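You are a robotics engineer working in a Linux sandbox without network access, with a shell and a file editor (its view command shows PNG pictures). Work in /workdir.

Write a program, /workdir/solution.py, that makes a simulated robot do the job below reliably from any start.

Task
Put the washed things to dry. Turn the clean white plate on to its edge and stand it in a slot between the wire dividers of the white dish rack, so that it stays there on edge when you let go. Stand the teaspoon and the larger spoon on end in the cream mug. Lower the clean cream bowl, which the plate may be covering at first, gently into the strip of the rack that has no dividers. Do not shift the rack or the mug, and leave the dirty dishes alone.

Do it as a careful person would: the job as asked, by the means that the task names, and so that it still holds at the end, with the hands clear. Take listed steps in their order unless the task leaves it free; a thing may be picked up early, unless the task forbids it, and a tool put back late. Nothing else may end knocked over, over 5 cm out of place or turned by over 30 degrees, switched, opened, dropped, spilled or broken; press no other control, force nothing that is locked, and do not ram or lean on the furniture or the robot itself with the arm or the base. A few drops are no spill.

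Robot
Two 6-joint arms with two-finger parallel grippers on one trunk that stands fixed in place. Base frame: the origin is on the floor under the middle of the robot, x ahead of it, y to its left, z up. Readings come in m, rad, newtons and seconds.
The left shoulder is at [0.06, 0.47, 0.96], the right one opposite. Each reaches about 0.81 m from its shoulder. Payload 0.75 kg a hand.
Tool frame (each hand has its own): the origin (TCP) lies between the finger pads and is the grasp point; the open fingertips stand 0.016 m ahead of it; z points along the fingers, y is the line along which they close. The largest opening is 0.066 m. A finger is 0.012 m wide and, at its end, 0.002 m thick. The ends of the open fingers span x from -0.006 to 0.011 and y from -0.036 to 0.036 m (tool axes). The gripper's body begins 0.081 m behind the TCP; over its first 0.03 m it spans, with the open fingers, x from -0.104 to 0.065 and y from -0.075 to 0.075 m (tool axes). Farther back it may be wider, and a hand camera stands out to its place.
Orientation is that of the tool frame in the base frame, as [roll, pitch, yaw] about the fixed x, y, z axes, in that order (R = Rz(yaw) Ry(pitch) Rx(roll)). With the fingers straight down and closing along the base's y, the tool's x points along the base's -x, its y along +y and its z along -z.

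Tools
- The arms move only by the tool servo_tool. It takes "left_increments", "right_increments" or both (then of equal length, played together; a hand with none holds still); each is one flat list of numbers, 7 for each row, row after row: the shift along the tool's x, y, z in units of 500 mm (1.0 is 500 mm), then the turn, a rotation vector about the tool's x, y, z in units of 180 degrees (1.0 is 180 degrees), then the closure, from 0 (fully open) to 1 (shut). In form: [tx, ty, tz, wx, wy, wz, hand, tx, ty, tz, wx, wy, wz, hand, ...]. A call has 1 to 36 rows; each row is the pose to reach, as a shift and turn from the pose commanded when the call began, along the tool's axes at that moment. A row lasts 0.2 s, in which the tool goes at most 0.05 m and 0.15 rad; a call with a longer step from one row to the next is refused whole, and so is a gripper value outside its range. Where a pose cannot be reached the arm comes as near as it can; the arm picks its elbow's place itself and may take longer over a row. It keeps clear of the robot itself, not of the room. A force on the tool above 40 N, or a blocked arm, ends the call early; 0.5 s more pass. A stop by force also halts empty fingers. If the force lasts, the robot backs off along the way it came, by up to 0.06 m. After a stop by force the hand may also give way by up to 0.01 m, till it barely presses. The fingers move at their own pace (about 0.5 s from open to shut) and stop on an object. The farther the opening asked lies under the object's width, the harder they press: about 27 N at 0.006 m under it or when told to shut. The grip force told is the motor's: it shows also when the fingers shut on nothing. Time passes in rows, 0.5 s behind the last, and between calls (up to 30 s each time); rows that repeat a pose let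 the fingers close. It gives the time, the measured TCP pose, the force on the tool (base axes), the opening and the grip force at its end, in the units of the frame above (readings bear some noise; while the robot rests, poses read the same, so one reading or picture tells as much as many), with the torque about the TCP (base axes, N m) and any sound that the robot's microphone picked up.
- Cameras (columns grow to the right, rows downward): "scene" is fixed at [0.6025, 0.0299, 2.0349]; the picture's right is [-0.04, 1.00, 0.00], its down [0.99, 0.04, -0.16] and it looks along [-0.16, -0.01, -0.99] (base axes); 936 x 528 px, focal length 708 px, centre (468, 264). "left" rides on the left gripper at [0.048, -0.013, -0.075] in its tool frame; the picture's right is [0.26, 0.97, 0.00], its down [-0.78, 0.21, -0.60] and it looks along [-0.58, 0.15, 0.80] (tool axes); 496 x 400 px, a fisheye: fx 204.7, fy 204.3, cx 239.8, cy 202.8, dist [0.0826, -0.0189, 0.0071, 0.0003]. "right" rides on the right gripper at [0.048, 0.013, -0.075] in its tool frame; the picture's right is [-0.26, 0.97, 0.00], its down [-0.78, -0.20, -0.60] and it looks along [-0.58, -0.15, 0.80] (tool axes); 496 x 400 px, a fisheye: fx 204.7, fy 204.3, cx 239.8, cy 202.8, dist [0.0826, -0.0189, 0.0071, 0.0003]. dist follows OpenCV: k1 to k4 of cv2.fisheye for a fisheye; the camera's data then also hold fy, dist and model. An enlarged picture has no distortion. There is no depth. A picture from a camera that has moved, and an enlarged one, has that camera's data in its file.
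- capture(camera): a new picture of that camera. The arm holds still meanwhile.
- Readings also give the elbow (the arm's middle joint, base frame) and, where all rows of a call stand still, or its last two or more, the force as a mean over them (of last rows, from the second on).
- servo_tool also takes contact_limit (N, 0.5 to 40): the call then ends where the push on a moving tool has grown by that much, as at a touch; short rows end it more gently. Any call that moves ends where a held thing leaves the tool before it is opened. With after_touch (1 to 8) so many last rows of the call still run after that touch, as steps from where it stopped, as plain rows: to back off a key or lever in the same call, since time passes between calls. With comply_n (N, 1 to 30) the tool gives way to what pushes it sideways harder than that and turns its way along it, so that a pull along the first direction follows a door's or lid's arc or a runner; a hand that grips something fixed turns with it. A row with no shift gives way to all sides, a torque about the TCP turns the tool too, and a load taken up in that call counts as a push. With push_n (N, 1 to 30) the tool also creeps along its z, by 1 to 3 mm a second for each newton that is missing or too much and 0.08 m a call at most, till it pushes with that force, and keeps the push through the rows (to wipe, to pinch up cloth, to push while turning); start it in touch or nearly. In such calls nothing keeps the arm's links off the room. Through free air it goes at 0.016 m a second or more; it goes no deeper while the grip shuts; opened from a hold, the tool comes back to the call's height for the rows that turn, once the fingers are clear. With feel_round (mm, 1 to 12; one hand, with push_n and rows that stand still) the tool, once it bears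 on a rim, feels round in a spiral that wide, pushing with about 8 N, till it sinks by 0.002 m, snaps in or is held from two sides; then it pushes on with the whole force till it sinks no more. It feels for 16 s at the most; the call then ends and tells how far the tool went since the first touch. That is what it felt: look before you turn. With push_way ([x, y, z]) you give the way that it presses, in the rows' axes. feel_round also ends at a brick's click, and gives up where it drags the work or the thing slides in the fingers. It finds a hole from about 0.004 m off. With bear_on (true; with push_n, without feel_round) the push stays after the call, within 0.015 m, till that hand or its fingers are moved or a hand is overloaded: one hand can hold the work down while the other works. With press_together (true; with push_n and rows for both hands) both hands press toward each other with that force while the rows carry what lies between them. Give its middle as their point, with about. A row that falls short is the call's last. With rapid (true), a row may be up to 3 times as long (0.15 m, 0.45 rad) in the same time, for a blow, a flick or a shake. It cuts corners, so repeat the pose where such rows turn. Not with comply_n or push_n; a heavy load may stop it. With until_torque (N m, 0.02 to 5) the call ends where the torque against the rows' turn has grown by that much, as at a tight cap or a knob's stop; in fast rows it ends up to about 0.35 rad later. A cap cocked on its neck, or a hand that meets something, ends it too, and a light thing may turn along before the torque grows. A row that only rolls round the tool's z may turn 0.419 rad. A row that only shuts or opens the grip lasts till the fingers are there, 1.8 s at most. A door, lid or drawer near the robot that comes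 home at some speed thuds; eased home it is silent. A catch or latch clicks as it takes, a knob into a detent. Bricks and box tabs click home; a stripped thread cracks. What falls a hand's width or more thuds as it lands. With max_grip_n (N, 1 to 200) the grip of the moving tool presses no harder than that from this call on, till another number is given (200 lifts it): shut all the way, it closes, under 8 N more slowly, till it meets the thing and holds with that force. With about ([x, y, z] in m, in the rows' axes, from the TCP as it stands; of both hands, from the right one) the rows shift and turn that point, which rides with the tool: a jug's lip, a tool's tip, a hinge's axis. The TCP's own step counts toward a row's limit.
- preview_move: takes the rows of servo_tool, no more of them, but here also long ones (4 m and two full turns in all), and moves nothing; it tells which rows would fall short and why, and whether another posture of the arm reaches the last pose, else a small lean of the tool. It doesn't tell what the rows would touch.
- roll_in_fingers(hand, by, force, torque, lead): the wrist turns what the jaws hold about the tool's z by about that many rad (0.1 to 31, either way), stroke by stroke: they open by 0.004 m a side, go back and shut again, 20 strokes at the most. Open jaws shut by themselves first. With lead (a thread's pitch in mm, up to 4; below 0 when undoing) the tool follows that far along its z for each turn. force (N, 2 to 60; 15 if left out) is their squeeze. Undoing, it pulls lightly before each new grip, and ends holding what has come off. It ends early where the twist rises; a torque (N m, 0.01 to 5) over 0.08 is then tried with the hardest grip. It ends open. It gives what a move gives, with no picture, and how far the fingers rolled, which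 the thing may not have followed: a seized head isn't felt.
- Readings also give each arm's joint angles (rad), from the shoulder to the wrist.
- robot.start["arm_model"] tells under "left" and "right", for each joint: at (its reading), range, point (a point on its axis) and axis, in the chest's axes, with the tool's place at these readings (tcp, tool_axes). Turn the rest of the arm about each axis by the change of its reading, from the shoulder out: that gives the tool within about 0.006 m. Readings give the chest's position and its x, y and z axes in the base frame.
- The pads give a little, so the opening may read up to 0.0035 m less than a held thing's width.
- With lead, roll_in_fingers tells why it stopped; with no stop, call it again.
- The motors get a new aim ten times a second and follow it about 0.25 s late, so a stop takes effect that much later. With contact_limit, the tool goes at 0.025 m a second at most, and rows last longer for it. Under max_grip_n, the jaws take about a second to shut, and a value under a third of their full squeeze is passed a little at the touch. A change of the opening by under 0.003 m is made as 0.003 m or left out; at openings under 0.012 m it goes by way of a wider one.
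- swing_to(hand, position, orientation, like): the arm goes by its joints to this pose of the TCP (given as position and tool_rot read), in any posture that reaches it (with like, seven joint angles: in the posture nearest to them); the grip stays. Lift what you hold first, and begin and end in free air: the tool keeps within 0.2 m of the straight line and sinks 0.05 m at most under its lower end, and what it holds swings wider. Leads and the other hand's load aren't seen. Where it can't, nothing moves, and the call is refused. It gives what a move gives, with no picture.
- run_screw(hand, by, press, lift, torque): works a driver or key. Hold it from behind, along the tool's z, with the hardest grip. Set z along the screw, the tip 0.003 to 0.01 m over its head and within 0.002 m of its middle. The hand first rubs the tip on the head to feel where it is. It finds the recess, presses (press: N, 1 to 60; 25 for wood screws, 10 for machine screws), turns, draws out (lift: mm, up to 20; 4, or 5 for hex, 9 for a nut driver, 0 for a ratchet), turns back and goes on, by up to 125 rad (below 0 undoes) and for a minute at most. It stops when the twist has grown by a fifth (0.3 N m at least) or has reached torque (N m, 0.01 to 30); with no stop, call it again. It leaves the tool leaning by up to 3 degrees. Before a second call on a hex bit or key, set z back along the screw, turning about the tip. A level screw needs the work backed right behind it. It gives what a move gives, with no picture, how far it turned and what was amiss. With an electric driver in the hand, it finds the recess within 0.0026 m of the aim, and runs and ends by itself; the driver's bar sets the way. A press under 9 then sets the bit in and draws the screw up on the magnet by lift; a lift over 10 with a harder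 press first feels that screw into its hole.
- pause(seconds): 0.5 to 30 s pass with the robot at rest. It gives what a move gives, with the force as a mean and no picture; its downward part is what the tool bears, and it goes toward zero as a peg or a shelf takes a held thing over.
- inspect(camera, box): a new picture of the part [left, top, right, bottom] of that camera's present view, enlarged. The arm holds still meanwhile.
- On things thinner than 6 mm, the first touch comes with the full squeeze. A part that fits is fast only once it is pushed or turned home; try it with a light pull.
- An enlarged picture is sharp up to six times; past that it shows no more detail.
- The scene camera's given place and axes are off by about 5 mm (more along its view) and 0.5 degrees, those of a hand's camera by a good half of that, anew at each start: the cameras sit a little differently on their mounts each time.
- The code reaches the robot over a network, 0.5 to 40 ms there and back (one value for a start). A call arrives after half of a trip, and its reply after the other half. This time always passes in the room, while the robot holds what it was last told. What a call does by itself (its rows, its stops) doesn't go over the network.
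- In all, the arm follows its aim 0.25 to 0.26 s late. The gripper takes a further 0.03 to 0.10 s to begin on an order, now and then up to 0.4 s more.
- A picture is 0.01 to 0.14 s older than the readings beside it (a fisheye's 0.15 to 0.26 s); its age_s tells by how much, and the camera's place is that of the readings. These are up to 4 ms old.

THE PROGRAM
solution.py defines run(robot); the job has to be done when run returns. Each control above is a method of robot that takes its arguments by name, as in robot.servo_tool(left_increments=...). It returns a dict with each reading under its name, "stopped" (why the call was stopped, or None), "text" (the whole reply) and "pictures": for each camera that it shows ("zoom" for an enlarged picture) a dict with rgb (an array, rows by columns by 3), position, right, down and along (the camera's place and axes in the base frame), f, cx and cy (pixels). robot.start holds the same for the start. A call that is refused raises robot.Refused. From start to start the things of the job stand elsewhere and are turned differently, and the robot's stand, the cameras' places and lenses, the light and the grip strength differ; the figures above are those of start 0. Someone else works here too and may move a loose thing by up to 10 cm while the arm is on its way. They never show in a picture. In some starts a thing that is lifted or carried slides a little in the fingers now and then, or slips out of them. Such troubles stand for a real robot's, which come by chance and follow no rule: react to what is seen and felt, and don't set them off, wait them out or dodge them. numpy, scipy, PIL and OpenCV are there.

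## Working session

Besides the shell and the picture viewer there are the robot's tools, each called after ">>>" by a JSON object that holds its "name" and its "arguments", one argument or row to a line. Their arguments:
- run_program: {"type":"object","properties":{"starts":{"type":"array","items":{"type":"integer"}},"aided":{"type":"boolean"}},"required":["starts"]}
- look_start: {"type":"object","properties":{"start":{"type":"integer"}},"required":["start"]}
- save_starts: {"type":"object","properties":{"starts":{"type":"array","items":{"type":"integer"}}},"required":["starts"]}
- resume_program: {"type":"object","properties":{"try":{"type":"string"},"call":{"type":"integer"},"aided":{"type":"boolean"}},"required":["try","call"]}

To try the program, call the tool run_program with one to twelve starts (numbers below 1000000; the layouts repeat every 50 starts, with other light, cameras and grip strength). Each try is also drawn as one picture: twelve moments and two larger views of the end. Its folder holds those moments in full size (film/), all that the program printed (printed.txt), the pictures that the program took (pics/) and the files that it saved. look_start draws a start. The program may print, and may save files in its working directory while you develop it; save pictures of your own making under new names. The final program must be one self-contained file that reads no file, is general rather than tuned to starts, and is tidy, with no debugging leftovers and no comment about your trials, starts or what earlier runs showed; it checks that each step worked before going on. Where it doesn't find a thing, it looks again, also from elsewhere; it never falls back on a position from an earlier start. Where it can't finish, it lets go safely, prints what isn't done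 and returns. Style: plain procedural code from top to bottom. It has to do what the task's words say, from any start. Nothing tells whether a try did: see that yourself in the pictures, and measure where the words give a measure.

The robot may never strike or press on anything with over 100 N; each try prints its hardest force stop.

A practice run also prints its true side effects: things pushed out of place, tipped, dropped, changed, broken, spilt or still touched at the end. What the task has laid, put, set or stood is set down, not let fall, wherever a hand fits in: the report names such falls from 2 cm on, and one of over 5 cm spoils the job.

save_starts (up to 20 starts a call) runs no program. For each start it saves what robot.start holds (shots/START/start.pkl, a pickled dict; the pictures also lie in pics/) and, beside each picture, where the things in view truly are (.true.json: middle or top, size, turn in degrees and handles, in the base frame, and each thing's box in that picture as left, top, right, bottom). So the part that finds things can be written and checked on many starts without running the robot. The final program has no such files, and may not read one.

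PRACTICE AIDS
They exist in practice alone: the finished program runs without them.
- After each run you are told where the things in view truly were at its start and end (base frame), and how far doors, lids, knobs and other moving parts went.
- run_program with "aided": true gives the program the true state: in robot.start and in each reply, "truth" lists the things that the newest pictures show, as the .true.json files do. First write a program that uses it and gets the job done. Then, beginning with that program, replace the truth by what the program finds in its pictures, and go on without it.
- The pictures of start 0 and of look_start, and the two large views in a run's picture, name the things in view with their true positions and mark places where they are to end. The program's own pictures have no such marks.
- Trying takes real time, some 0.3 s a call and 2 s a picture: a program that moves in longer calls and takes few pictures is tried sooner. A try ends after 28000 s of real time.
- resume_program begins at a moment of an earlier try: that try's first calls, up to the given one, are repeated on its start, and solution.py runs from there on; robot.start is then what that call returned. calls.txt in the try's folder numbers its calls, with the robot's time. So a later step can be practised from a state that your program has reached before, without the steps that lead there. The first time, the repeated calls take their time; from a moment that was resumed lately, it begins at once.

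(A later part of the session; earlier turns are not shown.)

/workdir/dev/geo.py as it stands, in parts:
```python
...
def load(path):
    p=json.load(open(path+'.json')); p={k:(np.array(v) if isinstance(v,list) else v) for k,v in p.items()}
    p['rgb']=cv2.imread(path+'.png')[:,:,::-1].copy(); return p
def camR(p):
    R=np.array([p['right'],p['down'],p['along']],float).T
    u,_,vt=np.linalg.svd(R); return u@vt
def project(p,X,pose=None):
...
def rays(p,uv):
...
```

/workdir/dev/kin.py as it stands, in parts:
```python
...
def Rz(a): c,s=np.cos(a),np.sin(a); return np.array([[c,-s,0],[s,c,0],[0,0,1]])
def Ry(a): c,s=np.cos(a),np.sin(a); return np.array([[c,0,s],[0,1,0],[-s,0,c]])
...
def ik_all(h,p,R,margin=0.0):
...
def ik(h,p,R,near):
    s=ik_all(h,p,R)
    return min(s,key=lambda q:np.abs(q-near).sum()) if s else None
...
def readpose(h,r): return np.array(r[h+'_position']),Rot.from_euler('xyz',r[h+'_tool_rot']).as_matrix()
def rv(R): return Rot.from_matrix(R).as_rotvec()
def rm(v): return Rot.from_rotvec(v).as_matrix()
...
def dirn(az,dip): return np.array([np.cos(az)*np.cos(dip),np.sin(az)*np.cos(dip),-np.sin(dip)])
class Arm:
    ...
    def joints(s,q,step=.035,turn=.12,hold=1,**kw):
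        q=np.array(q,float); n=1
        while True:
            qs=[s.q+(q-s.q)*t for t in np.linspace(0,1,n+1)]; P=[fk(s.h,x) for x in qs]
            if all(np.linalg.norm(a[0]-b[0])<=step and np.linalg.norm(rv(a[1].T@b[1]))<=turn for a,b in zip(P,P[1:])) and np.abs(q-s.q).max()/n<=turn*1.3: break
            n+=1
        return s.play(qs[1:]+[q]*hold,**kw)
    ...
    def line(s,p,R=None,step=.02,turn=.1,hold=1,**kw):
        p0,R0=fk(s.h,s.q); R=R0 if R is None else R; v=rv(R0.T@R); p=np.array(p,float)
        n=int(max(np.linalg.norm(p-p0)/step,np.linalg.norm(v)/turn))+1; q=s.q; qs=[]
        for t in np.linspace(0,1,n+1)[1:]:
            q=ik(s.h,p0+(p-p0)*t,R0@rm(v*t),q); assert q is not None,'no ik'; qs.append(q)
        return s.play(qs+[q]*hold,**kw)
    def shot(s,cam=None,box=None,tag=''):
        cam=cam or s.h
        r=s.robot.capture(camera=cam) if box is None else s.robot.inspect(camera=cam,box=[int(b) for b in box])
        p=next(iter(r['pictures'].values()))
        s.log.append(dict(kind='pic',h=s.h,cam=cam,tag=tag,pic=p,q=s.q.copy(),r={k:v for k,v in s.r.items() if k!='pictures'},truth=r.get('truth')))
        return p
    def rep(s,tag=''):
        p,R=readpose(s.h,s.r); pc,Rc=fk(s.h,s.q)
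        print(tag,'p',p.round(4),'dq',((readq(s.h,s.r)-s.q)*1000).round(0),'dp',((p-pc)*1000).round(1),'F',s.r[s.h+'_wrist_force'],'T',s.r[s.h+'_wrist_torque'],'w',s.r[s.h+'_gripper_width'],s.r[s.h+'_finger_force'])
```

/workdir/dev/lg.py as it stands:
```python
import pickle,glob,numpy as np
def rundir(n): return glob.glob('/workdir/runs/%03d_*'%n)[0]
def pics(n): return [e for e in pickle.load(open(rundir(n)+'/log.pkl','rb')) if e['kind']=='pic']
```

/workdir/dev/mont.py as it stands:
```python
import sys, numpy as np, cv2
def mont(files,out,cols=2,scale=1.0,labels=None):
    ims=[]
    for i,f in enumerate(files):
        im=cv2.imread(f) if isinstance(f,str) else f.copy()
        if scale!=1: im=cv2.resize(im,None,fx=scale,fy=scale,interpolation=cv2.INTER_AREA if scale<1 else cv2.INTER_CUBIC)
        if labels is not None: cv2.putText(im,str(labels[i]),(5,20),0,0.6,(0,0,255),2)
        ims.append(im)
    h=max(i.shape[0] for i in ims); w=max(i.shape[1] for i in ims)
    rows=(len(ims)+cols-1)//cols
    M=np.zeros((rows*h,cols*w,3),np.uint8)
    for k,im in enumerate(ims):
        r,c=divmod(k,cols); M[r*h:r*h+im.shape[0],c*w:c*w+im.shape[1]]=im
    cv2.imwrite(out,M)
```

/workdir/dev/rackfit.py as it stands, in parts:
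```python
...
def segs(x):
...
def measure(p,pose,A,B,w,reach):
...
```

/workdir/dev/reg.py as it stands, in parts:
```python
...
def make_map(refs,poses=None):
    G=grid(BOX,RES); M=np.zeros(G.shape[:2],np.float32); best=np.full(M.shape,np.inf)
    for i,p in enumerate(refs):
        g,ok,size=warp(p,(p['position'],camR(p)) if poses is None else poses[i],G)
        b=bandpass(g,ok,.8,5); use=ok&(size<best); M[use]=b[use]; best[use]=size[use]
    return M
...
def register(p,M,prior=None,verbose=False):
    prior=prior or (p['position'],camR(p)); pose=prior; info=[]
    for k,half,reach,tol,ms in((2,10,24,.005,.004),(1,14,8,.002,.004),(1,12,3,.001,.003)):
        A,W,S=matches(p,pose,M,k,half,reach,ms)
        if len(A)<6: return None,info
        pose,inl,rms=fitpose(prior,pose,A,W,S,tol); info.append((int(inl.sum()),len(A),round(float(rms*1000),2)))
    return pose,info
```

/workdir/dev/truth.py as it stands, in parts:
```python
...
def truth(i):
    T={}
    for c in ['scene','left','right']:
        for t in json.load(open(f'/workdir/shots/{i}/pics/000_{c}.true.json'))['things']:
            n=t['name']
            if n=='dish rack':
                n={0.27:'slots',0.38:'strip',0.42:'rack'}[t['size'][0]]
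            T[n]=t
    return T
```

View /workdir/view/a.png

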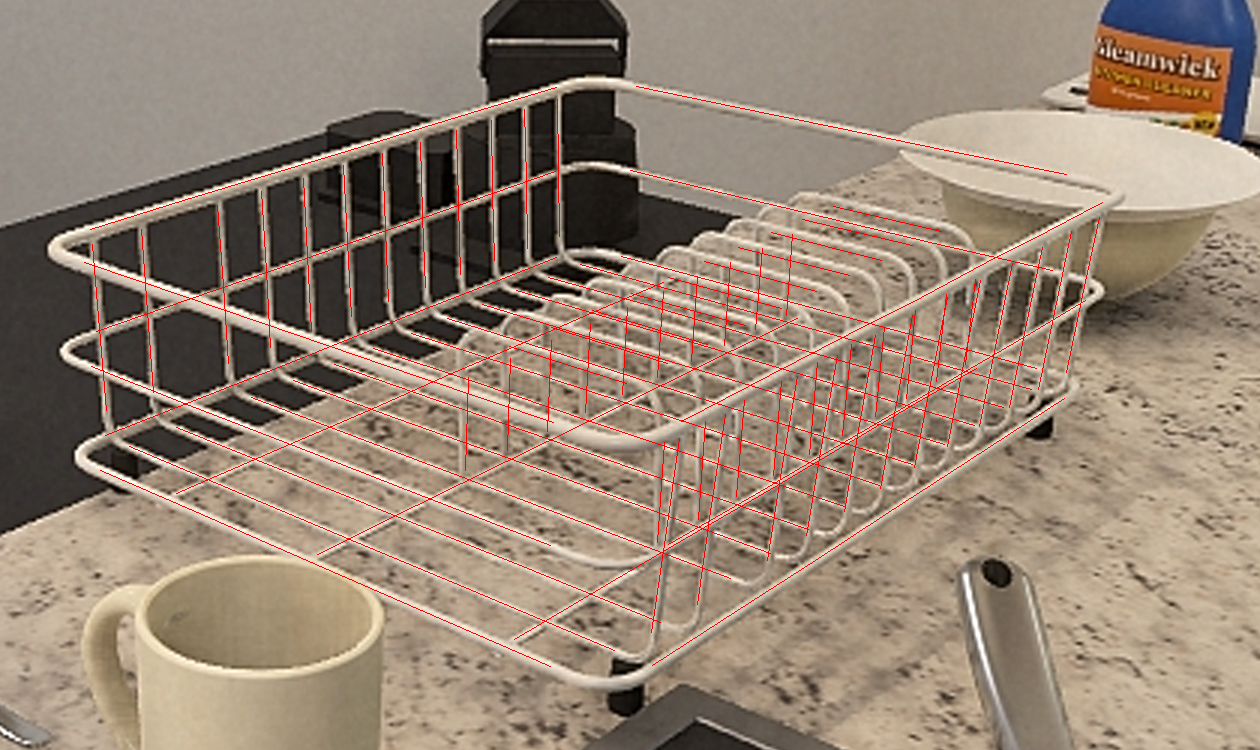

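```bash
cd /workdir
cat > dev/cal.py <<'E'
import sys; sys.path.insert(0,'/workdir/dev')
import rackfit as rf
from reg import *
from kin import Rz
from scipy.ndimage import map_coordinates
X=np.array([.1571,.2072,1.0221,.1553,.2052,.9729,.1518,.2017,.9218,.9214,.9184,-.088,-.0032,.0992,.9905,.1506,.1566,-.1748,-.1448,-.0948,.03,-.003,.0995])
def cal_scene(p0,refs,strip):
    yaw=np.radians(strip['yaw']+90); R=Rz(yaw); c=np.array(strip['top'])+R@[.083,0,0]; c[2]=0
    A,B,w=rf.segs(X); A=A@R.T+c; B=B@R.T+c; p=p0; pose=(p['position'],camR(p)); prior=pose
    g=p['rgb'][:,:,2].astype(np.float32); r=cv2.GaussianBlur(g,(0,0),.9)-cv2.GaussianBlur(g,(0,0),2.5)
    uv=project(p,(A[:,None]+(B-A)[:,None]*np.linspace(0,1,8)[None,:,None]).reshape(-1,3),pose)
    best=max(((map_coordinates(r,[uv[:,1]+dy,uv[:,0]+dx],order=1).mean(),dx,dy) for dx in range(-20,21) for dy in range(-20,21)))
    pose=(pose[0],pose[1]@rm(np.array([best[2],-best[1],0])/p['f']))
    for pl,reach in(([p0],3),([p0],2),([p0]+refs,3),([p0]+refs,2)):
        obs=[rf.measure(p,pose,A,B,w,reach) for p in pl]
        def res(v):
            ps=(prior[0]+v[:3],rm(v[3:])@prior[1])
            return np.r_[np.concatenate([((project(p,(A+B)/2,ps)-o[0])*o[1]).sum(1)[o[2]>3] for p,o in zip(pl,obs)]),v[:3]/.008*.2,v[3:]/.01*.2]
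        v=least_squares(res,np.r_[pose[0]-prior[0],rv(pose[1]@prior[1].T)],loss='cauchy',f_scale=.3,x_scale=.001).x
        pose=(prior[0]+v[:3],rm(v[3:])@prior[1])
    return pose,v
E
python3 - <<'E'
import sys,time; sys.path.insert(0,'/workdir/dev')
from cal import *; from lg import *; from kin import *; from truth import truth
from mont import mont
np.set_printoptions(precision=1,suppress=True,linewidth=200)
P=pics(6); refs=[e['pic'] for e in P if e['tag']=='ref']
p0=pickle.load(open('shots/0/start.pkl','rb'))['pictures']['scene']
sp,v=cal_scene(p0,refs,truth(0)['strip']); print(v[:3]*1000,np.degrees(v[3:]))
M=make_map(refs,[sp]*len(refs)); out={'scene':sp}
for e in P:
    if e['cam']=='scene': continue
    p=e['pic']; p['hand']=1; t=time.time(); pose,info=register(p,M)
    if pose is None: continue
    tp,tR=readpose(e['h'],e['r']); dR=pose[1]@camR(p).T
    tt=pose[0]+dR@(tp-p['position']); out[e['tag']]=pose
    print('%5s'%e['tag'],'dtcp',(tt-tp)*1000,'rot',np.degrees(rv(dR)),info[-1])
pickle.dump(out,open('dev/poses6.pkl','wb'))
D={e['tag']:e['pic'] for e in P}
def circ(c,r,z): a=np.linspace(0,2*np.pi,120); return np.c_[c[0]+r*np.cos(a),c[1]+r*np.sin(a),z+0*a]
ims=[]
for tag in('l8z','l12z'):
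    p=D[tag]; im=cv2.resize(p['rgb'][:,:,::-1],None,fx=2,fy=2,interpolation=cv2.INTER_CUBIC)
    for r,z,col in((.1,.981,(0,0,255)),(.075,.966,(255,0,0)),(.066,.94,(0,255,0)),(.05,.918,(0,255,0)),(.035,.9,(0,255,255))):
        for u in project(p,circ((.56,.38),r,z),out[tag]): cv2.circle(im,tuple((u*2+.5).round().astype(int)),1,col,-1)
    ims.append(im[100:900,150:850])
mont(ims,'view/a.png',2)
E
```

```text
[-1.8 -0.6 -2.9] [0.  0.4 0.6]
   l0 dtcp [-4.  -1.6  5.5] rot [-0.9 -0.5 -1.7] (219, 226, 0.17)
   l1 dtcp [-4.3 -2.5  5. ] rot [-0.9 -0.3 -1.5] (218, 229, 0.18)
   l2 dtcp [-4.5 -2.1  5.4] rot [-1.1  0.1 -1.7] (118, 131, 0.22)
   l3 dtcp [-11.5   3.  -12.8] rot [ 0.1 -0.7 -1.5] (161, 211, 0.36)
   l4 dtcp [-8.  -1.8 -0.9] rot [ 0.4 -0.2 -1.7] (82, 136, 0.3)
   l5 dtcp [-1.2 -3.5  6.3] rot [ 1.5  0.4 -1.3] (78, 147, 0.29)
   l6 dtcp [-5.1  4.8  4.2] rot [ 0.6 -0.5 -1.2] (93, 99, 0.17)
   l7 dtcp [0.7 5.5 3.2] rot [1.6 2.4 0. ] (18, 19, 0.14)
  l8z dtcp [-5.3  6.3  2. ] rot [ 1.1 -0.4 -0.1] (29, 30, 0.12)
   l9 dtcp [-0.7  6.2  2.8] rot [ 1.5  1.9 -0. ] (25, 25, 0.17)
  l10 dtcp [-7.8  2.3 -0.2] rot [ 0.9 -0.7 -0.4] (17, 17, 0.11)
  l11 dtcp [-5.6 -0.1  5.1] rot [ 1.1 -0.7 -0. ] (141, 143, 0.15)
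  l12 dtcp [-5.7 -0.3  5.3] rot [ 0.9 -0.8 -0.1] (134, 136, 0.13)
 l12z dtcp [-6.  -0.7  5.1] rot [ 1.  -0.9 -0. ] (103, 104, 0.14)
  l13 dtcp [-3.2 -3.1  5.9] rot [ 0.5 -0.7 -1. ] (237, 249, 0.21)
   r0 dtcp [ 0.7  0.9 -2.3] rot [ 3.2 -2.5 -0.3] (281, 311, 0.29)
   r1 dtcp [ 0.4  2.7 -1.9] rot [ 3.1 -2.2 -1.1] (347, 379, 0.2)
   r2 dtcp [ 1.   1.7 -2.2] rot [ 2.8 -2.5 -1.5] (263, 271, 0.21)
   r3 dtcp [-1.   1.8 -2. ] rot [ 2.8 -2.2 -1.5] (226, 231, 0.16)
  r3z dtcp [-1.1  1.9 -2.1] rot [ 2.8 -2.3 -1.6] (118, 119, 0.14)
   r4 dtcp [ 4.8 -4.1  2.6] rot [ 1.5 -2.7 -3.3] (187, 190, 0.15)
  r4z dtcp [ 4.8 -4.   2.5] rot [ 1.4 -2.7 -3.3] (151, 155, 0.16)
   r5 dtcp [-1.2  0.4 -7.2] rot [ 2.9 -2.6 -0.7] (237, 288, 0.25)
   r6 dtcp [-1.2 -1.5  4.4] rot [ 2.9 -2.7 -0.8] (181, 208, 0.2)
   r7 dtcp [-2.8 -2.   2.7] rot [ 3.1 -2.4 -0.6] (269, 298, 0.23)
   r8 dtcp [-3.2  4.9 -1.8] rot [ 3.8 -0.6 -0. ] (97, 114, 0.23)
   r9 dtcp [ -6.9   1.3 -12.8] rot [ 3.8 -0.6  0.1] (159, 198, 0.34)
```

View /workdir/view/a.png

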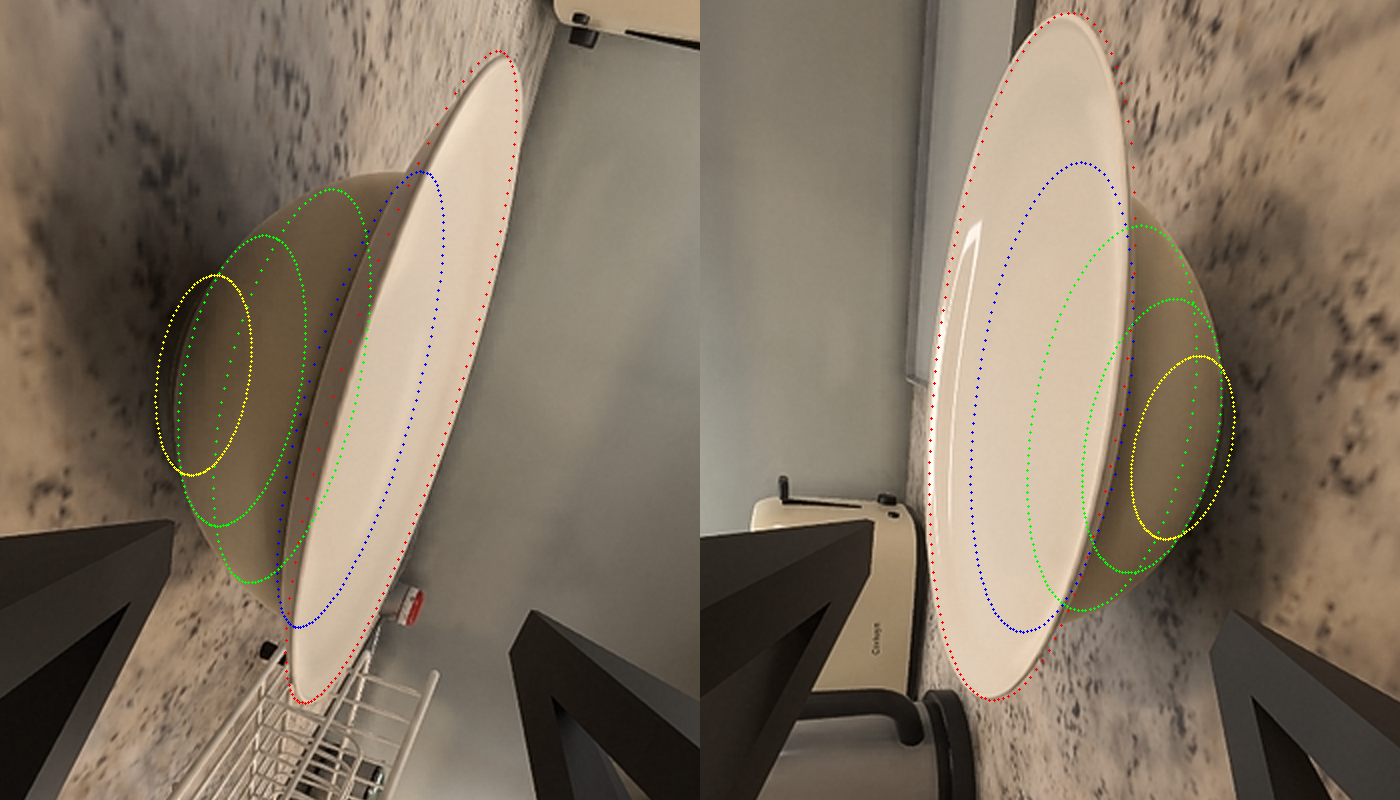

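```bash
cd /workdir; python3 - <<'E'
import sys,time; sys.path.insert(0,'/workdir/dev')
from reg import *; from lg import *; from kin import *; from mont import mont
P=pics(6); D={e['tag']:e for e in P}
ims=[]
for tag in('r3z','l12z'):
    e=D[tag]; p=e['pic']; tp,tR=readpose(e['h'],e['r'])
    im=cv2.resize(p['rgb'][:,:,::-1],None,fx=2,fy=2,interpolation=cv2.INTER_CUBIC); im=(255*(im/255.)**.6).astype(np.uint8)
    for y in(-.033,.033):
        for x,z,col in((0,0,(0,255,0)),(.006,.016,(0,0,255)),(-.006,.016,(255,0,0)),(.002,.016,(0,255,255))):
            u=project(p,tp+tR@[x,y,z]); cv2.circle(im,tuple((u*2+.5).round().astype(int)),3,col,-1)
    ims.append(im[520:])
mont(ims,'view/a.png',2)
ims=[]
for s in range(12):
    im=cv2.imread(f'shots/{s}/pics/000_left.png')[120:230,140:350]; ims.append(cv2.resize(im,None,fx=2,fy=2,interpolation=cv2.INTER_CUBIC))
mont(ims,'view/b.png',4)
E
```

```text
(no output)
```

View /workdir/view/a.png

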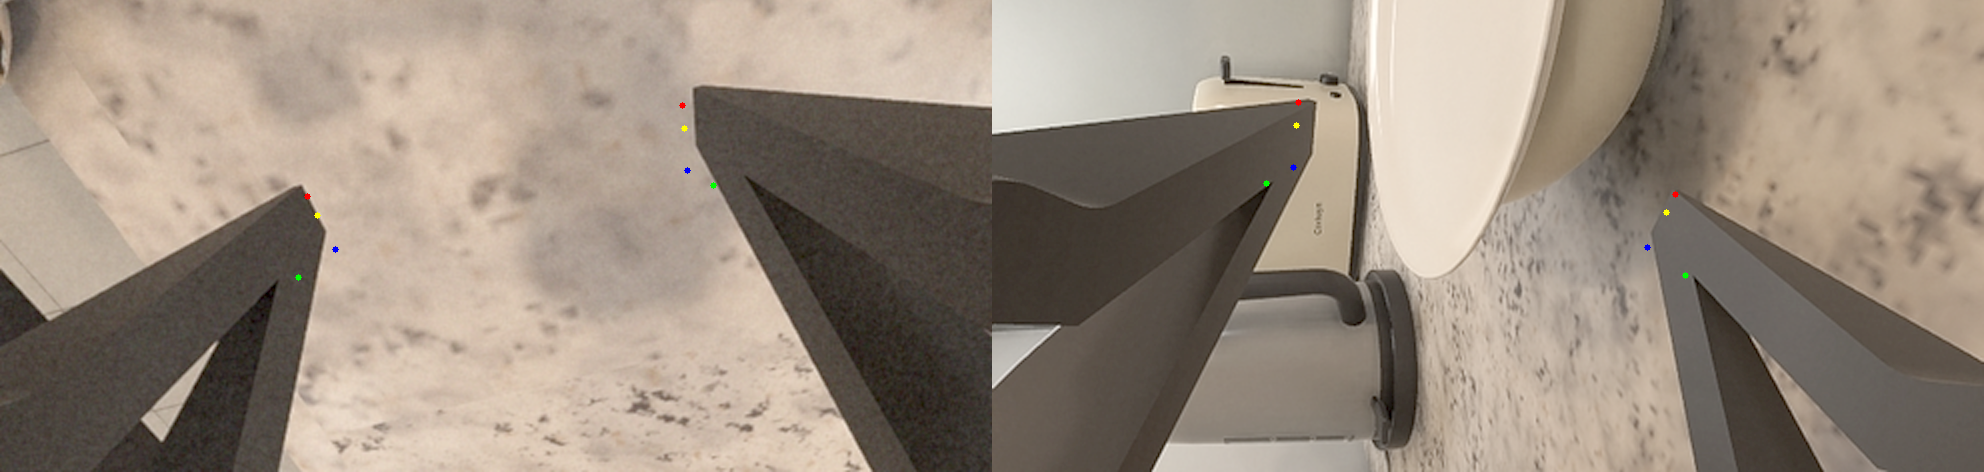

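View /workdir/view/b.png

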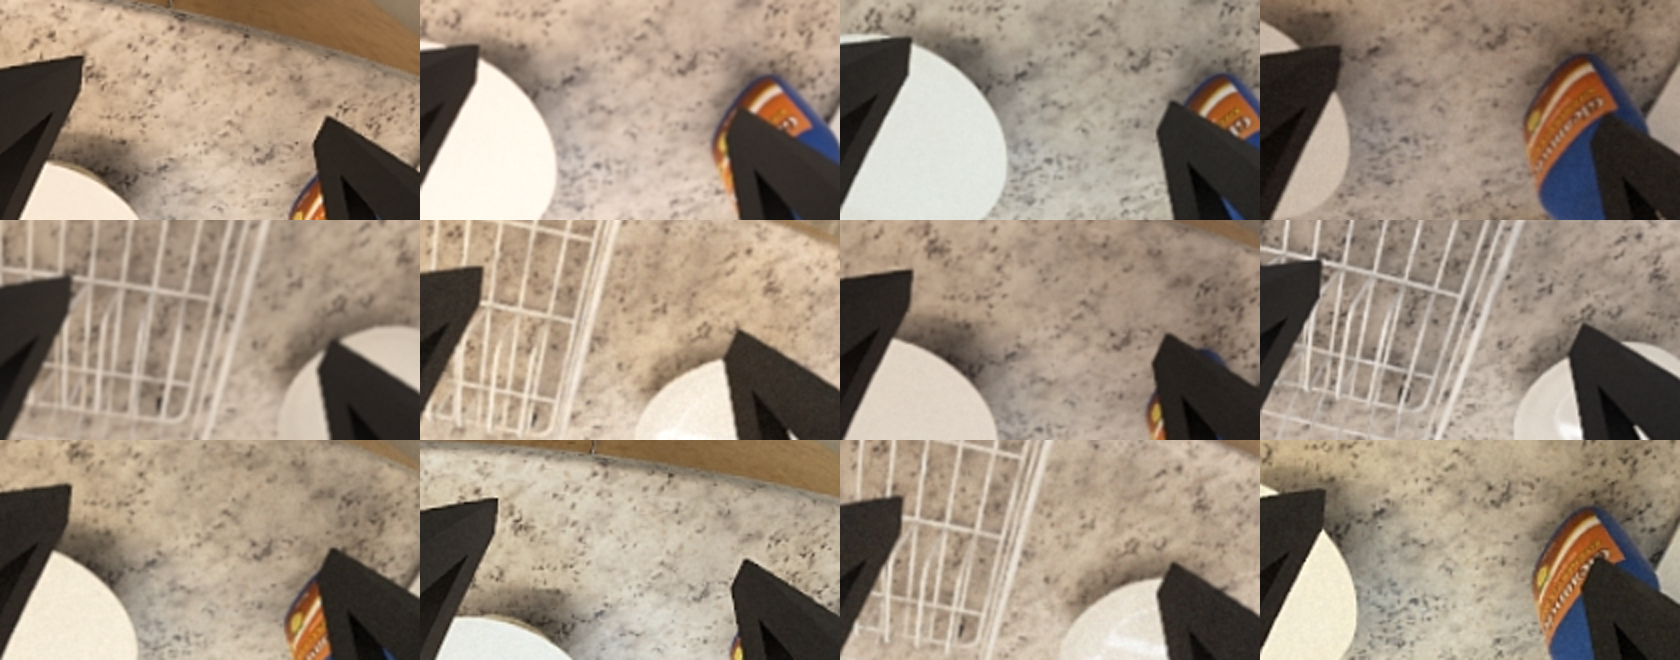

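```bash
cd /workdir; cat > dev/tips.py <<'E'
import sys; sys.path.insert(0,'/workdir/dev')
from reg import *; from kin import *
from scipy.ndimage import map_coordinates
np.set_printoptions(precision=4,suppress=True,linewidth=200)
def fitline(g,p,a,b,reach):
    t=np.linspace(.15,.85,14)[:,None]; P=a+(b-a)*t; d=(b-a)/np.linalg.norm(b-a); n=np.array([d[1],-d[0]])
    o=np.arange(-reach,reach+.1,.25); S=P[:,None]+n*o[None,:,None]
    I=map_coordinates(g,[S[...,1],S[...,0]],order=3); G=np.abs(np.gradient(I,axis=1)); k=G.argmax(1)
    Q=P+n*o[k][:,None]; r=rays(p,Q); u,s,vt=np.linalg.svd(r); return vt[2],s[2]
out={}
for h in('left','right'):
  polys=[np.array([(150,152.),(181,148.5),(180,166),(165,196)]),np.array([(335,200.),(303.5,178),(297,192),(303,222)])]
  if h=='right': polys=[np.c_[2*239.3-q[:,0],q[:,1]] for q in polys]
  for f,poly in enumerate(polys):
    C=[]
    for s in range(40):
        p=load(f'/workdir/shots/{s}/pics/000_{h}'); g=cv2.GaussianBlur(p['rgb'].mean(2).astype(np.float32),(0,0),.7)
        pts=np.concatenate([poly[i]+(poly[i+1]-poly[i])*np.linspace(0,1,10)[:,None] for i in range(3)])
        nn=np.concatenate([np.tile(np.array([[0,1],[-1,0]])@(poly[i+1]-poly[i])/np.linalg.norm(poly[i+1]-poly[i]),(10,1)) for i in range(3)])
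        lg=np.log(g+10); f_=lambda q:map_coordinates(lg,[q[:,1],q[:,0]],order=1)
        b=max((abs((f_(pts+(dx,dy)+1.5*nn)-f_(pts+(dx,dy)-1.5*nn)).mean()),dx,dy) for dx in range(-14,15) for dy in range(-14,15))
        q=poly+b[1:]; L=[fitline(g,p,q[i],q[i+1],2.5) for i in range(3)]
        if max(l[1] for l in L)>.006: continue
        c=[np.cross(L[i][0],L[i+1][0]) for i in range(2)]; c=[x/np.linalg.norm(x)*np.sign(x[2]) for x in c]
        e=rays(p,q[[0,3]]); e=[e[0]-L[0][0]*(e[0]@L[0][0]),e[1]-L[2][0]*(e[1]@L[2][0])]
        d=pickle.load(open(f'/workdir/shots/{s}/start.pkl','rb')); tp,tR=readpose(h,d)
        C.append(np.r_[(np.array([e[0],c[0],c[1],e[1]])@(tR.T@camR(p)).T).ravel(),tR.T@(p['position']-tp),(tR.T@camR(p)).ravel()])
    C=np.array(C); m=C.mean(0); cam=m[12:15]; print(h,f,len(C),'cam',cam,'sd',C.std(0)[3:9]); 
    if f==0: print(m[15:].reshape(3,3).T)
    for r in m[:12].reshape(4,3):
        y=.033*np.sign(r[1]); print('  y-plane',cam+r*(y-cam[1])/r[1],' z-plane',cam+r*(.016-cam[2])/r[2],' x=.009',cam+r*(.009-cam[0])/r[0])
E
python3 dev/tips.py
```

```text
left 0 32 cam [ 0.0481 -0.0128 -0.0745] sd [0.0202 0.0219 0.0076 0.0176 0.0223 0.0084]
[[ 0.2557  0.9668 -0.0001]
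 [-0.7759  0.2051 -0.5966]
 [-0.5767  0.1526  0.8026]]
  y-plane [ 0.0234 -0.033  -0.0247]  z-plane [ 0.0031 -0.0496  0.016 ]  x=.009 [ 0.009  -0.0448  0.0042]
  y-plane [ 0.0097 -0.033   0.0141]  z-plane [ 0.0089 -0.0334  0.016 ]  x=.009 [ 0.009  -0.0334  0.0157]
  y-plane [-0.0007 -0.033   0.0142]  z-plane [-0.0016 -0.0334  0.016 ]  x=.009 [ 0.009  -0.029  -0.0033]
  y-plane [-0.0025 -0.033  -0.0087]  z-plane [-0.0215 -0.0406  0.016 ]  x=.009 [ 0.009  -0.0284 -0.0236]
left 1 22 cam [ 0.0482 -0.0128 -0.0745] sd [0.0185 0.0152 0.0112 0.0161 0.0145 0.0112]
  y-plane [ 0.0174  0.033  -0.0144]  z-plane [0.0018 0.0562 0.016 ]  x=.009 [0.009  0.0455 0.002 ]
  y-plane [0.0076 0.033  0.0181]  z-plane [0.0085 0.0319 0.016 ]  x=.009 [0.009  0.0314 0.0148]
  y-plane [-0.0028  0.033   0.0184]  z-plane [-0.0015  0.0318  0.016 ]  x=.009 [ 0.009   0.0224 -0.0031]
  y-plane [-0.0068  0.033  -0.0013]  z-plane [-0.0198  0.0438  0.016 ]  x=.009 [ 0.009   0.0198 -0.0223]
right 0 37 cam [ 0.0482  0.0128 -0.0748] sd [0.018  0.0202 0.0082 0.0169 0.0183 0.0091]
[[-0.2562  0.9666  0.0002]
 [-0.7757 -0.2055 -0.5967]
 [-0.5767 -0.1531  0.8025]]
  y-plane [ 0.0236  0.033  -0.0252]  z-plane [0.0032 0.0497 0.016 ]  x=.009 [0.009  0.045  0.0043]
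  y-plane [0.0101 0.033  0.0131]  z-plane [0.0088 0.0337 0.016 ]  x=.009 [0.009  0.0336 0.0155]
  y-plane [-0.0002  0.033   0.0133]  z-plane [-0.0018  0.0336  0.016 ]  x=.009 [ 0.009   0.0291 -0.0036]
  y-plane [-0.0022  0.033  -0.0092]  z-plane [-0.0216  0.0407  0.016 ]  x=.009 [ 0.009   0.0285 -0.0238]
right 1 28 cam [ 0.0482  0.0128 -0.0748] sd [0.0173 0.0207 0.0127 0.0157 0.0204 0.0136]
  y-plane [ 0.0176 -0.033  -0.0157]  z-plane [ 0.0012 -0.0576  0.016 ]  x=.009 [ 0.009  -0.0459  0.0009]
  y-plane [ 0.0079 -0.033   0.0165]  z-plane [ 0.0081 -0.0327  0.016 ]  x=.009 [ 0.009  -0.0317  0.014 ]
  y-plane [-0.0024 -0.033   0.0164]  z-plane [-0.0022 -0.0328  0.016 ]  x=.009 [ 0.009  -0.0227 -0.0042]
  y-plane [-0.0065 -0.033  -0.003 ]  z-plane [-0.021  -0.0451  0.016 ]  x=.009 [ 0.009  -0.02   -0.0234]
```

```bash
cd /workdir
cat > dev/exp.py <<'E'
import sys; sys.path.insert(0,'/workdir/dev')
from kin import *; from cal import *
from scipy.ndimage import map_coordinates
np.set_printoptions(suppress=True,linewidth=200,precision=4)
D=np.radians
NEAR=np.array([(.012,.042,-.002),(.0086,.033,.016),(-.0018,.033,.016),(-.0024,.0325,-.009)])
FAR=np.array([(.012,-.0419,-.0045),(.0083,-.033,.016),(-.0019,-.033,.016),(-.0066,-.0337,-.002)])
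def mount(h,r,p):
    tp,tR=readpose(h,r); s=np.array([1,1 if h=='right' else -1,1]); c0=np.array([.0482,.0128,-.0747])*s; Rc=tR.T@camR(p)
    lg=np.log(cv2.GaussianBlur(p['rgb'].mean(2).astype(np.float32),(0,0),.7)+10)
    A=np.r_[NEAR[:-1],FAR[:-1]]*s; B=np.r_[NEAR[1:],FAR[1:]]*s; t=np.linspace(.1,.9,8)[None,:,None]
    P=(A[:,None]+(B-A)[:,None]*t).reshape(-1,3); T=np.repeat(B-A,8,0)*.01
    sg=np.repeat([1,-1],24)*s[1]
    def score(d):
        u=project(p,P-d[:,None],(c0,Rc)); n=project(p,P+T-d[:,None],(c0,Rc))-u; n=n[...,::-1]*[1,-1]/np.linalg.norm(n,axis=-1,keepdims=True)*sg[:,None]
        f=lambda q:map_coordinates(lg,[q[...,1],q[...,0]],order=1)
        return (f(u-n)-f(u+n)).mean(-1)
    d=np.zeros(3)
    for st,n in((.0008,9),(.0002,5)):
        G=d+st*(np.indices((2*n+1,)*3).reshape(3,-1).T-n); sc=score(G); d=G[sc.argmax()]
    return c0+d,Rc,sc.max()
def things(r):
    T={}
    for t in r.get('truth') or []:
        n=t['name']
        if n=='dish rack': n={0.27:'slots',0.38:'strip',0.42:'rack'}[t['size'][0]]
        T[n]=t
    return T
def ori(az,dip,roll): return Rz(D(az))@Ry(D(90+dip))@Rz(D(roll))
class Exp:
    def __init__(s,robot,st):
        s.log=[]; s.robot=robot; s.L=Arm(robot,'left',s.log); s.R=Arm(robot,'right',s.log)
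        d=pickle.load(open(f'/workdir/shots/{st}/start.pkl','rb')); from truth import truth; s.T=truth(st)
        p0=d['pictures']['scene']
        for A in(s.L,s.R):
            A.cam=mount(A.h,d,d['pictures'][A.h]); A.dp=np.zeros(3); A.dR=np.eye(3); print(A.h,A.cam[0],A.cam[2])
        import os
        f=f'/workdir/dev/map{st}.pkl'
        if os.path.exists(f): s.sp,s.M=pickle.load(open(f,'rb')); return
        refs=[]
        for c in((.45,.4),(.45,0),(.45,-.4)):
            uv=project(p0,np.array([[c[0]+a,c[1]+b,.9] for a in(-.22,.22) for b in(-.24,.24)])); lo=np.maximum(uv.min(0),0); hi=np.minimum(uv.max(0),[936,528])
            refs.append(s.L.shot('scene',[*lo,*hi],'ref'))
        s.sp,v=cal_scene(p0,refs,s.T['strip']); s.M=make_map(refs+[p0],[s.sp]*4)
        yaw=D(s.T['strip']['yaw']+90); R=Rz(yaw); c=np.array(s.T['strip']['top'])+R@[.083,0,0]; c[2]=0
        A,B,w=rf.segs(X); m=np.zeros(s.M.shape,np.uint8)
        for a,b in zip(A@R.T+c,B@R.T+c):
            e=[(hit(s.sp[0],(x-s.sp[0])[None])[0,:2]-[BOX[0],BOX[2]])/RES for x in(a,b)]
            cv2.line(m,tuple(e[0][::-1].astype(int)),tuple(e[1][::-1].astype(int)),1,11)
        s.M[m>0]=0; pickle.dump((s.sp,s.M),open(f,'wb'))
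    def true(s,A):
        p,R=readpose(A.h,A.r); return p+A.dp,A.dR@R
    def look(s,A,tag='',box=None):
        p=A.shot(tag=tag,box=box); p['hand']=1; tp,tR=s.true(A)
        pose,info=register(p,s.M,(tp+tR@A.cam[0],tR@A.cam[1]))
        if pose is None or info[-1][0]<25: print(tag,'no reg',info); return p
        s.log[-1]['pose']=pose; R=pose[1]@A.cam[1].T; rp,rR=readpose(A.h,A.r); A.dR=R@rR.T; A.dp=pose[0]-R@A.cam[0]-rp
        print(tag,'true',s.true(A)[0],'dp',(A.dp*1000).round(1),'rot',np.degrees(rv(A.dR)).round(1),info[-1]); return p
    def go(s,A,p,R,line=False,fix=1,**kw):
        p=np.array(p,float); pr,Rr=p-A.dp,A.dR.T@R
        (A.line if line else A.goto)(pr,Rr,**kw)
        q=ik(A.h,pr,Rr,A.q)
        for _ in range(fix):
            a,b=readpose(A.h,A.r); e=q-ik(A.h,a,b,q); A.joints(A.q+e,hold=2)
    def tell(s,name,tag='',cam='scene',box=None):
        s.L.shot(cam,box,tag); t=things(s.log[-1]).get(name); print(tag,name,t and {k:t[k] for k in('centre','size','yaw','tilt','foot_top_z') if k in t}); return t
    def save(s): pickle.dump(s.log,open('log.pkl','wb'))
E
cat > solution.py <<'E'
import sys; sys.path.insert(0,'/workdir/dev')
from exp import *
sys.stdout=open('out.txt','w',buffering=1)
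def run(robot):
    E=Exp(robot,0); L=E.L
    try:
        C=np.array(E.T['side plate']['centre']); az=-10; dip=18
        u=dirn(D(az),0); g=np.r_[C[:2],.977]-u*.094; R=ori(az,dip,-90)
        E.go(L,g-u*.05+[0,0,.12],ori(az,50,-90),fix=0); E.look(L,'a')
        E.go(L,g-R[:,2]*.05,R); E.look(L,'b')
        E.go(L,g-R[:,2]*.02,R,True,grip=.4); E.look(L,'c')
        E.go(L,g,R,True); E.look(L,'d'); L.rep('at'); print('goal',g)
        L.joints(L.q,grip=1,hold=3); L.rep('shut'); E.look(L,'e'); E.tell('side plate','shut')
        E.go(L,g+[0,0,.03],R,True,fix=0); L.rep('up'); E.look(L,'f'); E.tell('side plate','up')
        E.go(L,g+[0,0,.10],R,True,fix=0); L.rep('up'); E.look(L,'g'); E.tell('side plate','up2')
        E.go(L,g+[0,0,.22],ori(az,60,-90),True,fix=0); L.rep('up'); E.look(L,'h'); E.tell('side plate','up3')
        E.go(L,g+[-.08,0,.25],ori(az,90,-90),True,fix=0); L.rep('up'); E.look(L,'i'); E.tell('side plate','up4')
        for tilt in(0,20,45,60):
            Rp=Ry(D(-tilt))@Rz(D(90))@ori(0,90+dip,-90)
            p=np.array([.40+.002*tilt,.36,1.22])
            print([q.round(2) for q in ik_all('left',p,Rp)])
            E.go(L,p,Rp,fix=0); L.rep('t'); E.look(L,'t%d'%tilt); E.tell('side plate','t%d'%tilt); print('expect',p+Ry(D(-tilt))@[0,0,-.094])
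    finally: E.save()
E
```

```text
(no output)
```

>>> {"name": "run_program", "arguments": {
  "starts": [0],
  "aided": true
}}

```text
start 0: the program crashed; ended at 23 s after 26 calls; force stops 0; side effects: side plate is still touched; picture: runs/007_start0/film.png
truly, at the start (base frame, m): side plate middle [0.56, 0.38, 0.972], turned -90.0 degrees; dish rack top [0.548, 0.04, 0.924], turned -90.0 degrees; teaspoon middle [0.427, -0.264, 0.907], turned -172.0 degrees; drying mug top [0.603, -0.372, 0.907], turned -88.0 degrees; spoon middle [0.409, -0.345, 0.909], turned -180.0 degrees; cereal bowl middle [0.56, 0.38, 0.934], turned -90.0 degrees; dish rack top [0.417, 0.0, 0.924], turned -90.0 degrees; spray bottle middle [0.5, 0.655, 1.035], turned -10.0 degrees; mug middle [0.604, -0.39, 0.947], turned -88.0 degrees; dishwasher program dial middle [0.363, -0.413, 0.782], turned to 0.0 degrees (shut 0.0, open 240.0); kitchen scale tare button middle [0.399, 0.765, 0.919], slid to -0.0 (shut 0.0, open 0.002); dish cloth middle [0.49, -0.747, 0.904], its own corners [[0.353, -0.63, 0.903], [0.367, -0.881, 0.904], [0.626, -0.867, 0.905], [0.609, -0.611, 0.903]], 100% lying open
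truly, at the end (base frame, m): side plate middle [0.531, 0.381, 1.126], turned -95.0 degrees; dish rack top [0.548, 0.04, 0.924], turned -90.0 degrees; teaspoon middle [0.427, -0.264, 0.907], turned -172.0 degrees; drying mug top [0.603, -0.372, 0.907], turned -88.0 degrees; spoon middle [0.409, -0.345, 0.909], turned -180.0 degrees; cereal bowl middle [0.56, 0.38, 0.934], turned -90.0 degrees; dish rack top [0.417, 0.0, 0.924], turned -90.0 degrees; spray bottle trigger middle [0.464, 0.661, 1.125], turned to -0.0 degrees (shut 0.0, open 20.0); spray bottle middle [0.5, 0.655, 1.035], turned -10.0 degrees; mug middle [0.604, -0.39, 0.947], turned -88.0 degrees; dishwasher program dial middle [0.363, -0.413, 0.782], turned to 0.0 degrees (shut 0.0, open 240.0); dish cloth middle [0.49, -0.747, 0.904], its own corners [[0.353, -0.63, 0.903], [0.367, -0.881, 0.904], [0.626, -0.867, 0.905], [0.609, -0.611, 0.903]], 100% lying open
truly, parts that move: dishwasher program dial turns from 0 (shut) to 240 (open) degrees: 0 at the start, 0 to 0 on the way, 0 at the end; kitchen scale tare button slides from 0 (shut) to 2 (open) mm: -0 at the start, -0 to -0 on the way, -0 at the end; kettle switch turns from 0 (shut) to 14 (open) degrees: 0 at the start, 0 to 0 on the way, 0 at the end; top drawer slides from 0 (shut) to 475 (open) mm: 0 at the start, 0 to 0 on the way, 0 at the end; spray bottle trigger turns from 0 (shut) to 20 (open) degrees: -0 at the start, -0 to -0 on the way, -0 at the end
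Traceback (most recent call last):
  File "solution.py", line 17, in run
    E.go(L,g+[-.08,0,.25],ori(az,90,-90),True,fix=0); L.rep('up'); E.look(L,'i'); E.tell('side plate','up4')
    ~~~~^^^^^^^^^^^^^^^^^^^^^^^^^^^^^^^^^^^^^^^^^^^^
  File "/workdir/dev/exp.py", line 61, in go
    (A.line if line else A.goto)(pr,Rr,**kw)
    ~~~~~~~~~~~~~~~~~~~~~~~~~~~~^^^^^^^^^^^^
  File "/workdir/dev/kin.py", line 67, in line
    q=ik(s.h,p0+(p-p0)*t,R0@rm(v*t),q); assert q is not None,'no ik'; qs.append(q)
                                               ^^^^^^^^^^^^^
AssertionError: no ik
```

```bash
cd /workdir; cut -c1-200 runs/007_start0/out.txt; cat > dev/showlog.py <<'E'
import sys; sys.path.insert(0,'/workdir/dev')
from lg import *; from mont import mont
n=int(sys.argv[1]); cam=sys.argv[2]; sc=float(sys.argv[3]); cols=int(sys.argv[4]); tags=sys.argv[5:]
a=[e for e in pics(n) if e['cam']==cam and e['tag']!='ref' and (not tags or e['tag'] in tags)]
mont([e['pic']['rgb'][:,:,::-1].copy() for e in a],'/workdir/view/a.png',cols,sc,[e['tag'] for e in a])
E
python3 dev/showlog.py 7 left 0.9 4
```

```text
left [ 0.0512 -0.0144 -0.0791] 0.8606567
right [ 0.0468  0.0116 -0.0717] 0.9087313
a true [0.4201 0.4057 1.0941] dp [-0.2  0.4  1.7] rot [ 0.7 -0.6 -1.1] (244, 253, 0.19)
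b true [0.4196 0.4052 0.9936] dp [-1.2  1.9  2. ] rot [ 1.  -0.9  0.1] (130, 131, 0.13)
c true [0.4487 0.4    0.9837] dp [-1.3  2.2  2.3] rot [ 1.  -0.8 -0. ] (77, 80, 0.11)
d true [0.4674 0.3963 0.9762] dp [-1.4  2.2  2. ] rot [ 1.  -0.9  0. ] (65, 70, 0.17)
at p [0.4688 0.3941 0.9742] dq [ -3. -10.   7. -13.   8.   6.] dp [-2.7  0.6  0.1] F [-10.6, 1.7, 2.9] T [-0.02, 0.02, 0.06] w 0.04 0.0
goal [0.4674 0.3963 0.977 ]
shut p [0.4694 0.3931 0.9749] dq [-3. -8.  5. -2.  5. -6.] dp [-2.1 -0.4  0.8] F [-5.0, 1.8, 5.1] T [-0.02, 0.5, -0.08] w 0.004 26.9
e true [0.4681 0.3951 0.9768] dp [-1.3  2.   1.9] rot [ 1.1 -1.  -0. ] (53, 55, 0.18)
shut side plate {'centre': [0.56, 0.379, 0.973], 'size': [0.2, 0.197, 0.02], 'yaw': -90.0, 'tilt': 1, 'foot_top_z': [0.96, 0.986]}
up p [0.4654 0.3946 0.9866] dq [-2. 30. 16. -5.  1.  2.] dp [ -3.3   0.3 -18.5] F [1.8, 1.1, -15.9] T [0.05, -0.01, -0.06] w 0.0041 27.5
f true [0.4643 0.3965 0.9881] dp [-1.1  1.9  1.5] rot [ 0.8 -1.1 -0.2] (68, 71, 0.12)
up side plate {'centre': [0.556, 0.38, 0.98], 'size': [0.2, 0.197, 0.02], 'yaw': -91.0, 'tilt': 3, 'foot_top_z': [0.964, 0.997]}
up p [0.4686 0.3939 1.0564] dq [ -0.  30.  13.  26.   0. -30.] dp [  0.1  -0.5 -19.1] F [3.3, -0.2, -14.8] T [0.09, -0.07, 0.0] w 0.0041 26.7
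g true [0.4677 0.3956 1.0579] dp [-0.9  1.7  1.5] rot [ 0.9 -1.  -0.2] (115, 123, 0.13)
up2 side plate {'centre': [0.559, 0.379, 1.05], 'size': [0.2, 0.197, 0.02], 'yaw': -91.0, 'tilt': 3, 'foot_top_z': [1.033, 1.067]}
up p [0.4662 0.3946 1.1907] dq [-2. -4. 21.  2. -7.  0.] dp [-2.1 -0.1 -4.8] F [-14.3, 2.0, -15.7] T [0.03, -0.12, -0.04] w 0.0041 26.8
h true [0.4652 0.3933 1.1916] dp [-1.  -1.3  0.9] rot [ 0.3 -1.2 -1.4] (185, 189, 0.15)
up3 side plate {'centre': [0.531, 0.381, 1.126], 'size': [0.2, 0.197, 0.02], 'yaw': -95.0, 'tilt': 42, 'foot_top_z': [1.041, 1.21]}
```

View /workdir/view/a.png

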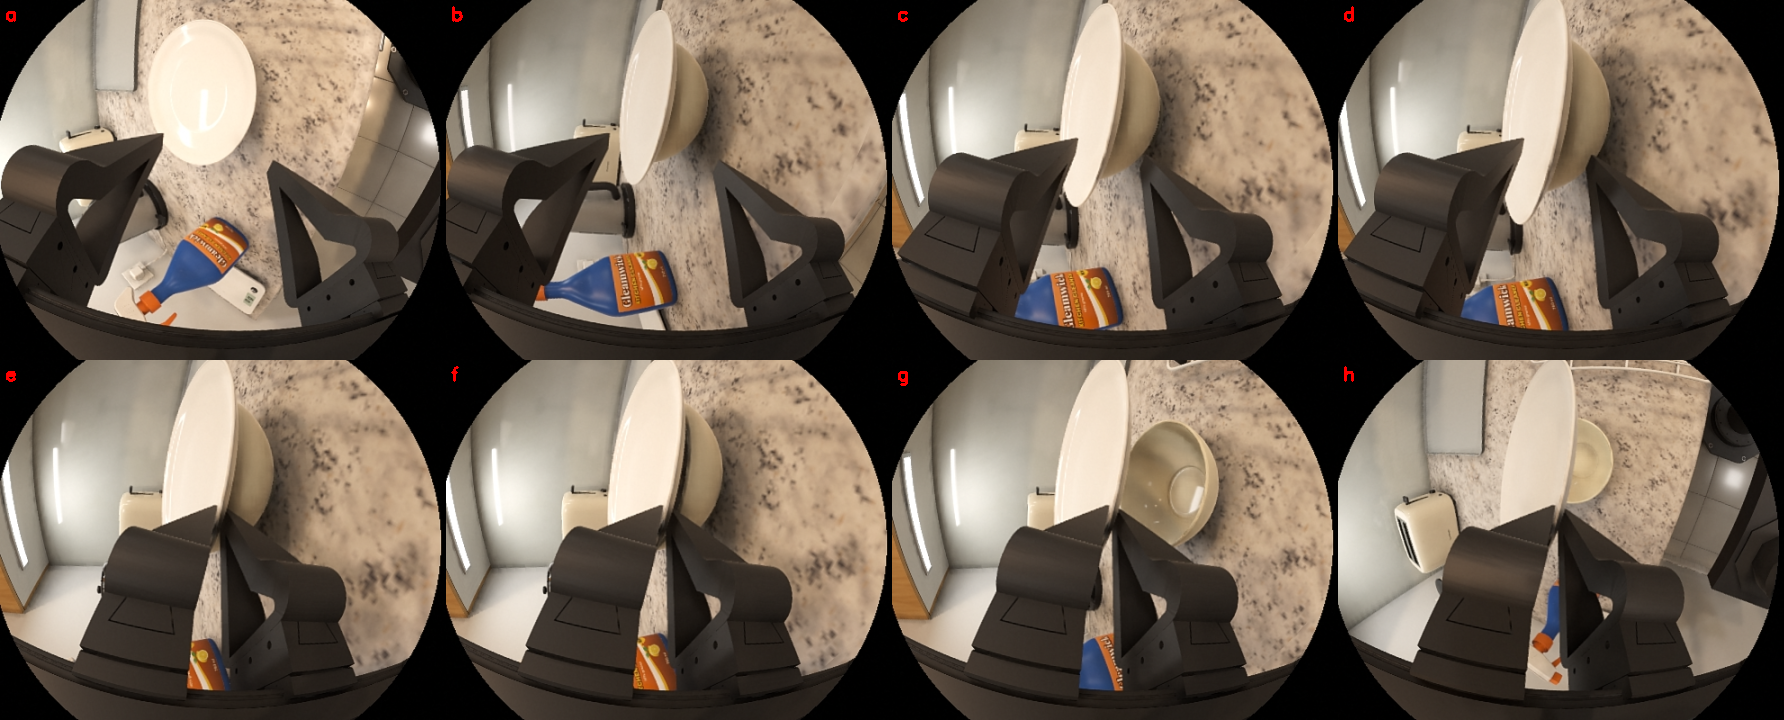

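```bash
cd /workdir; cat > solution.py <<'E'
import sys; sys.path.insert(0,'/workdir/dev')
from exp import *
sys.stdout=open('out.txt','w',buffering=1)
def run(robot):
    E=Exp(robot,0); L=E.L; R=E.R
    try:
        for k,(roll,g) in enumerate(((0,0),(90,0),(90,1),(90,.6))):
            E.go(L,[.45,.2,1.15],ori(-35,0,roll),fix=0,grip=g,hold=4); E.look(L,'a')
            L.shot('scene',[450,20,900,330],'hand%d'%k); E.log[-1]['tool']=E.true(L); E.log[-1]['sp']=E.sp
    finally: E.save()
E
```

```text
(no output)
```

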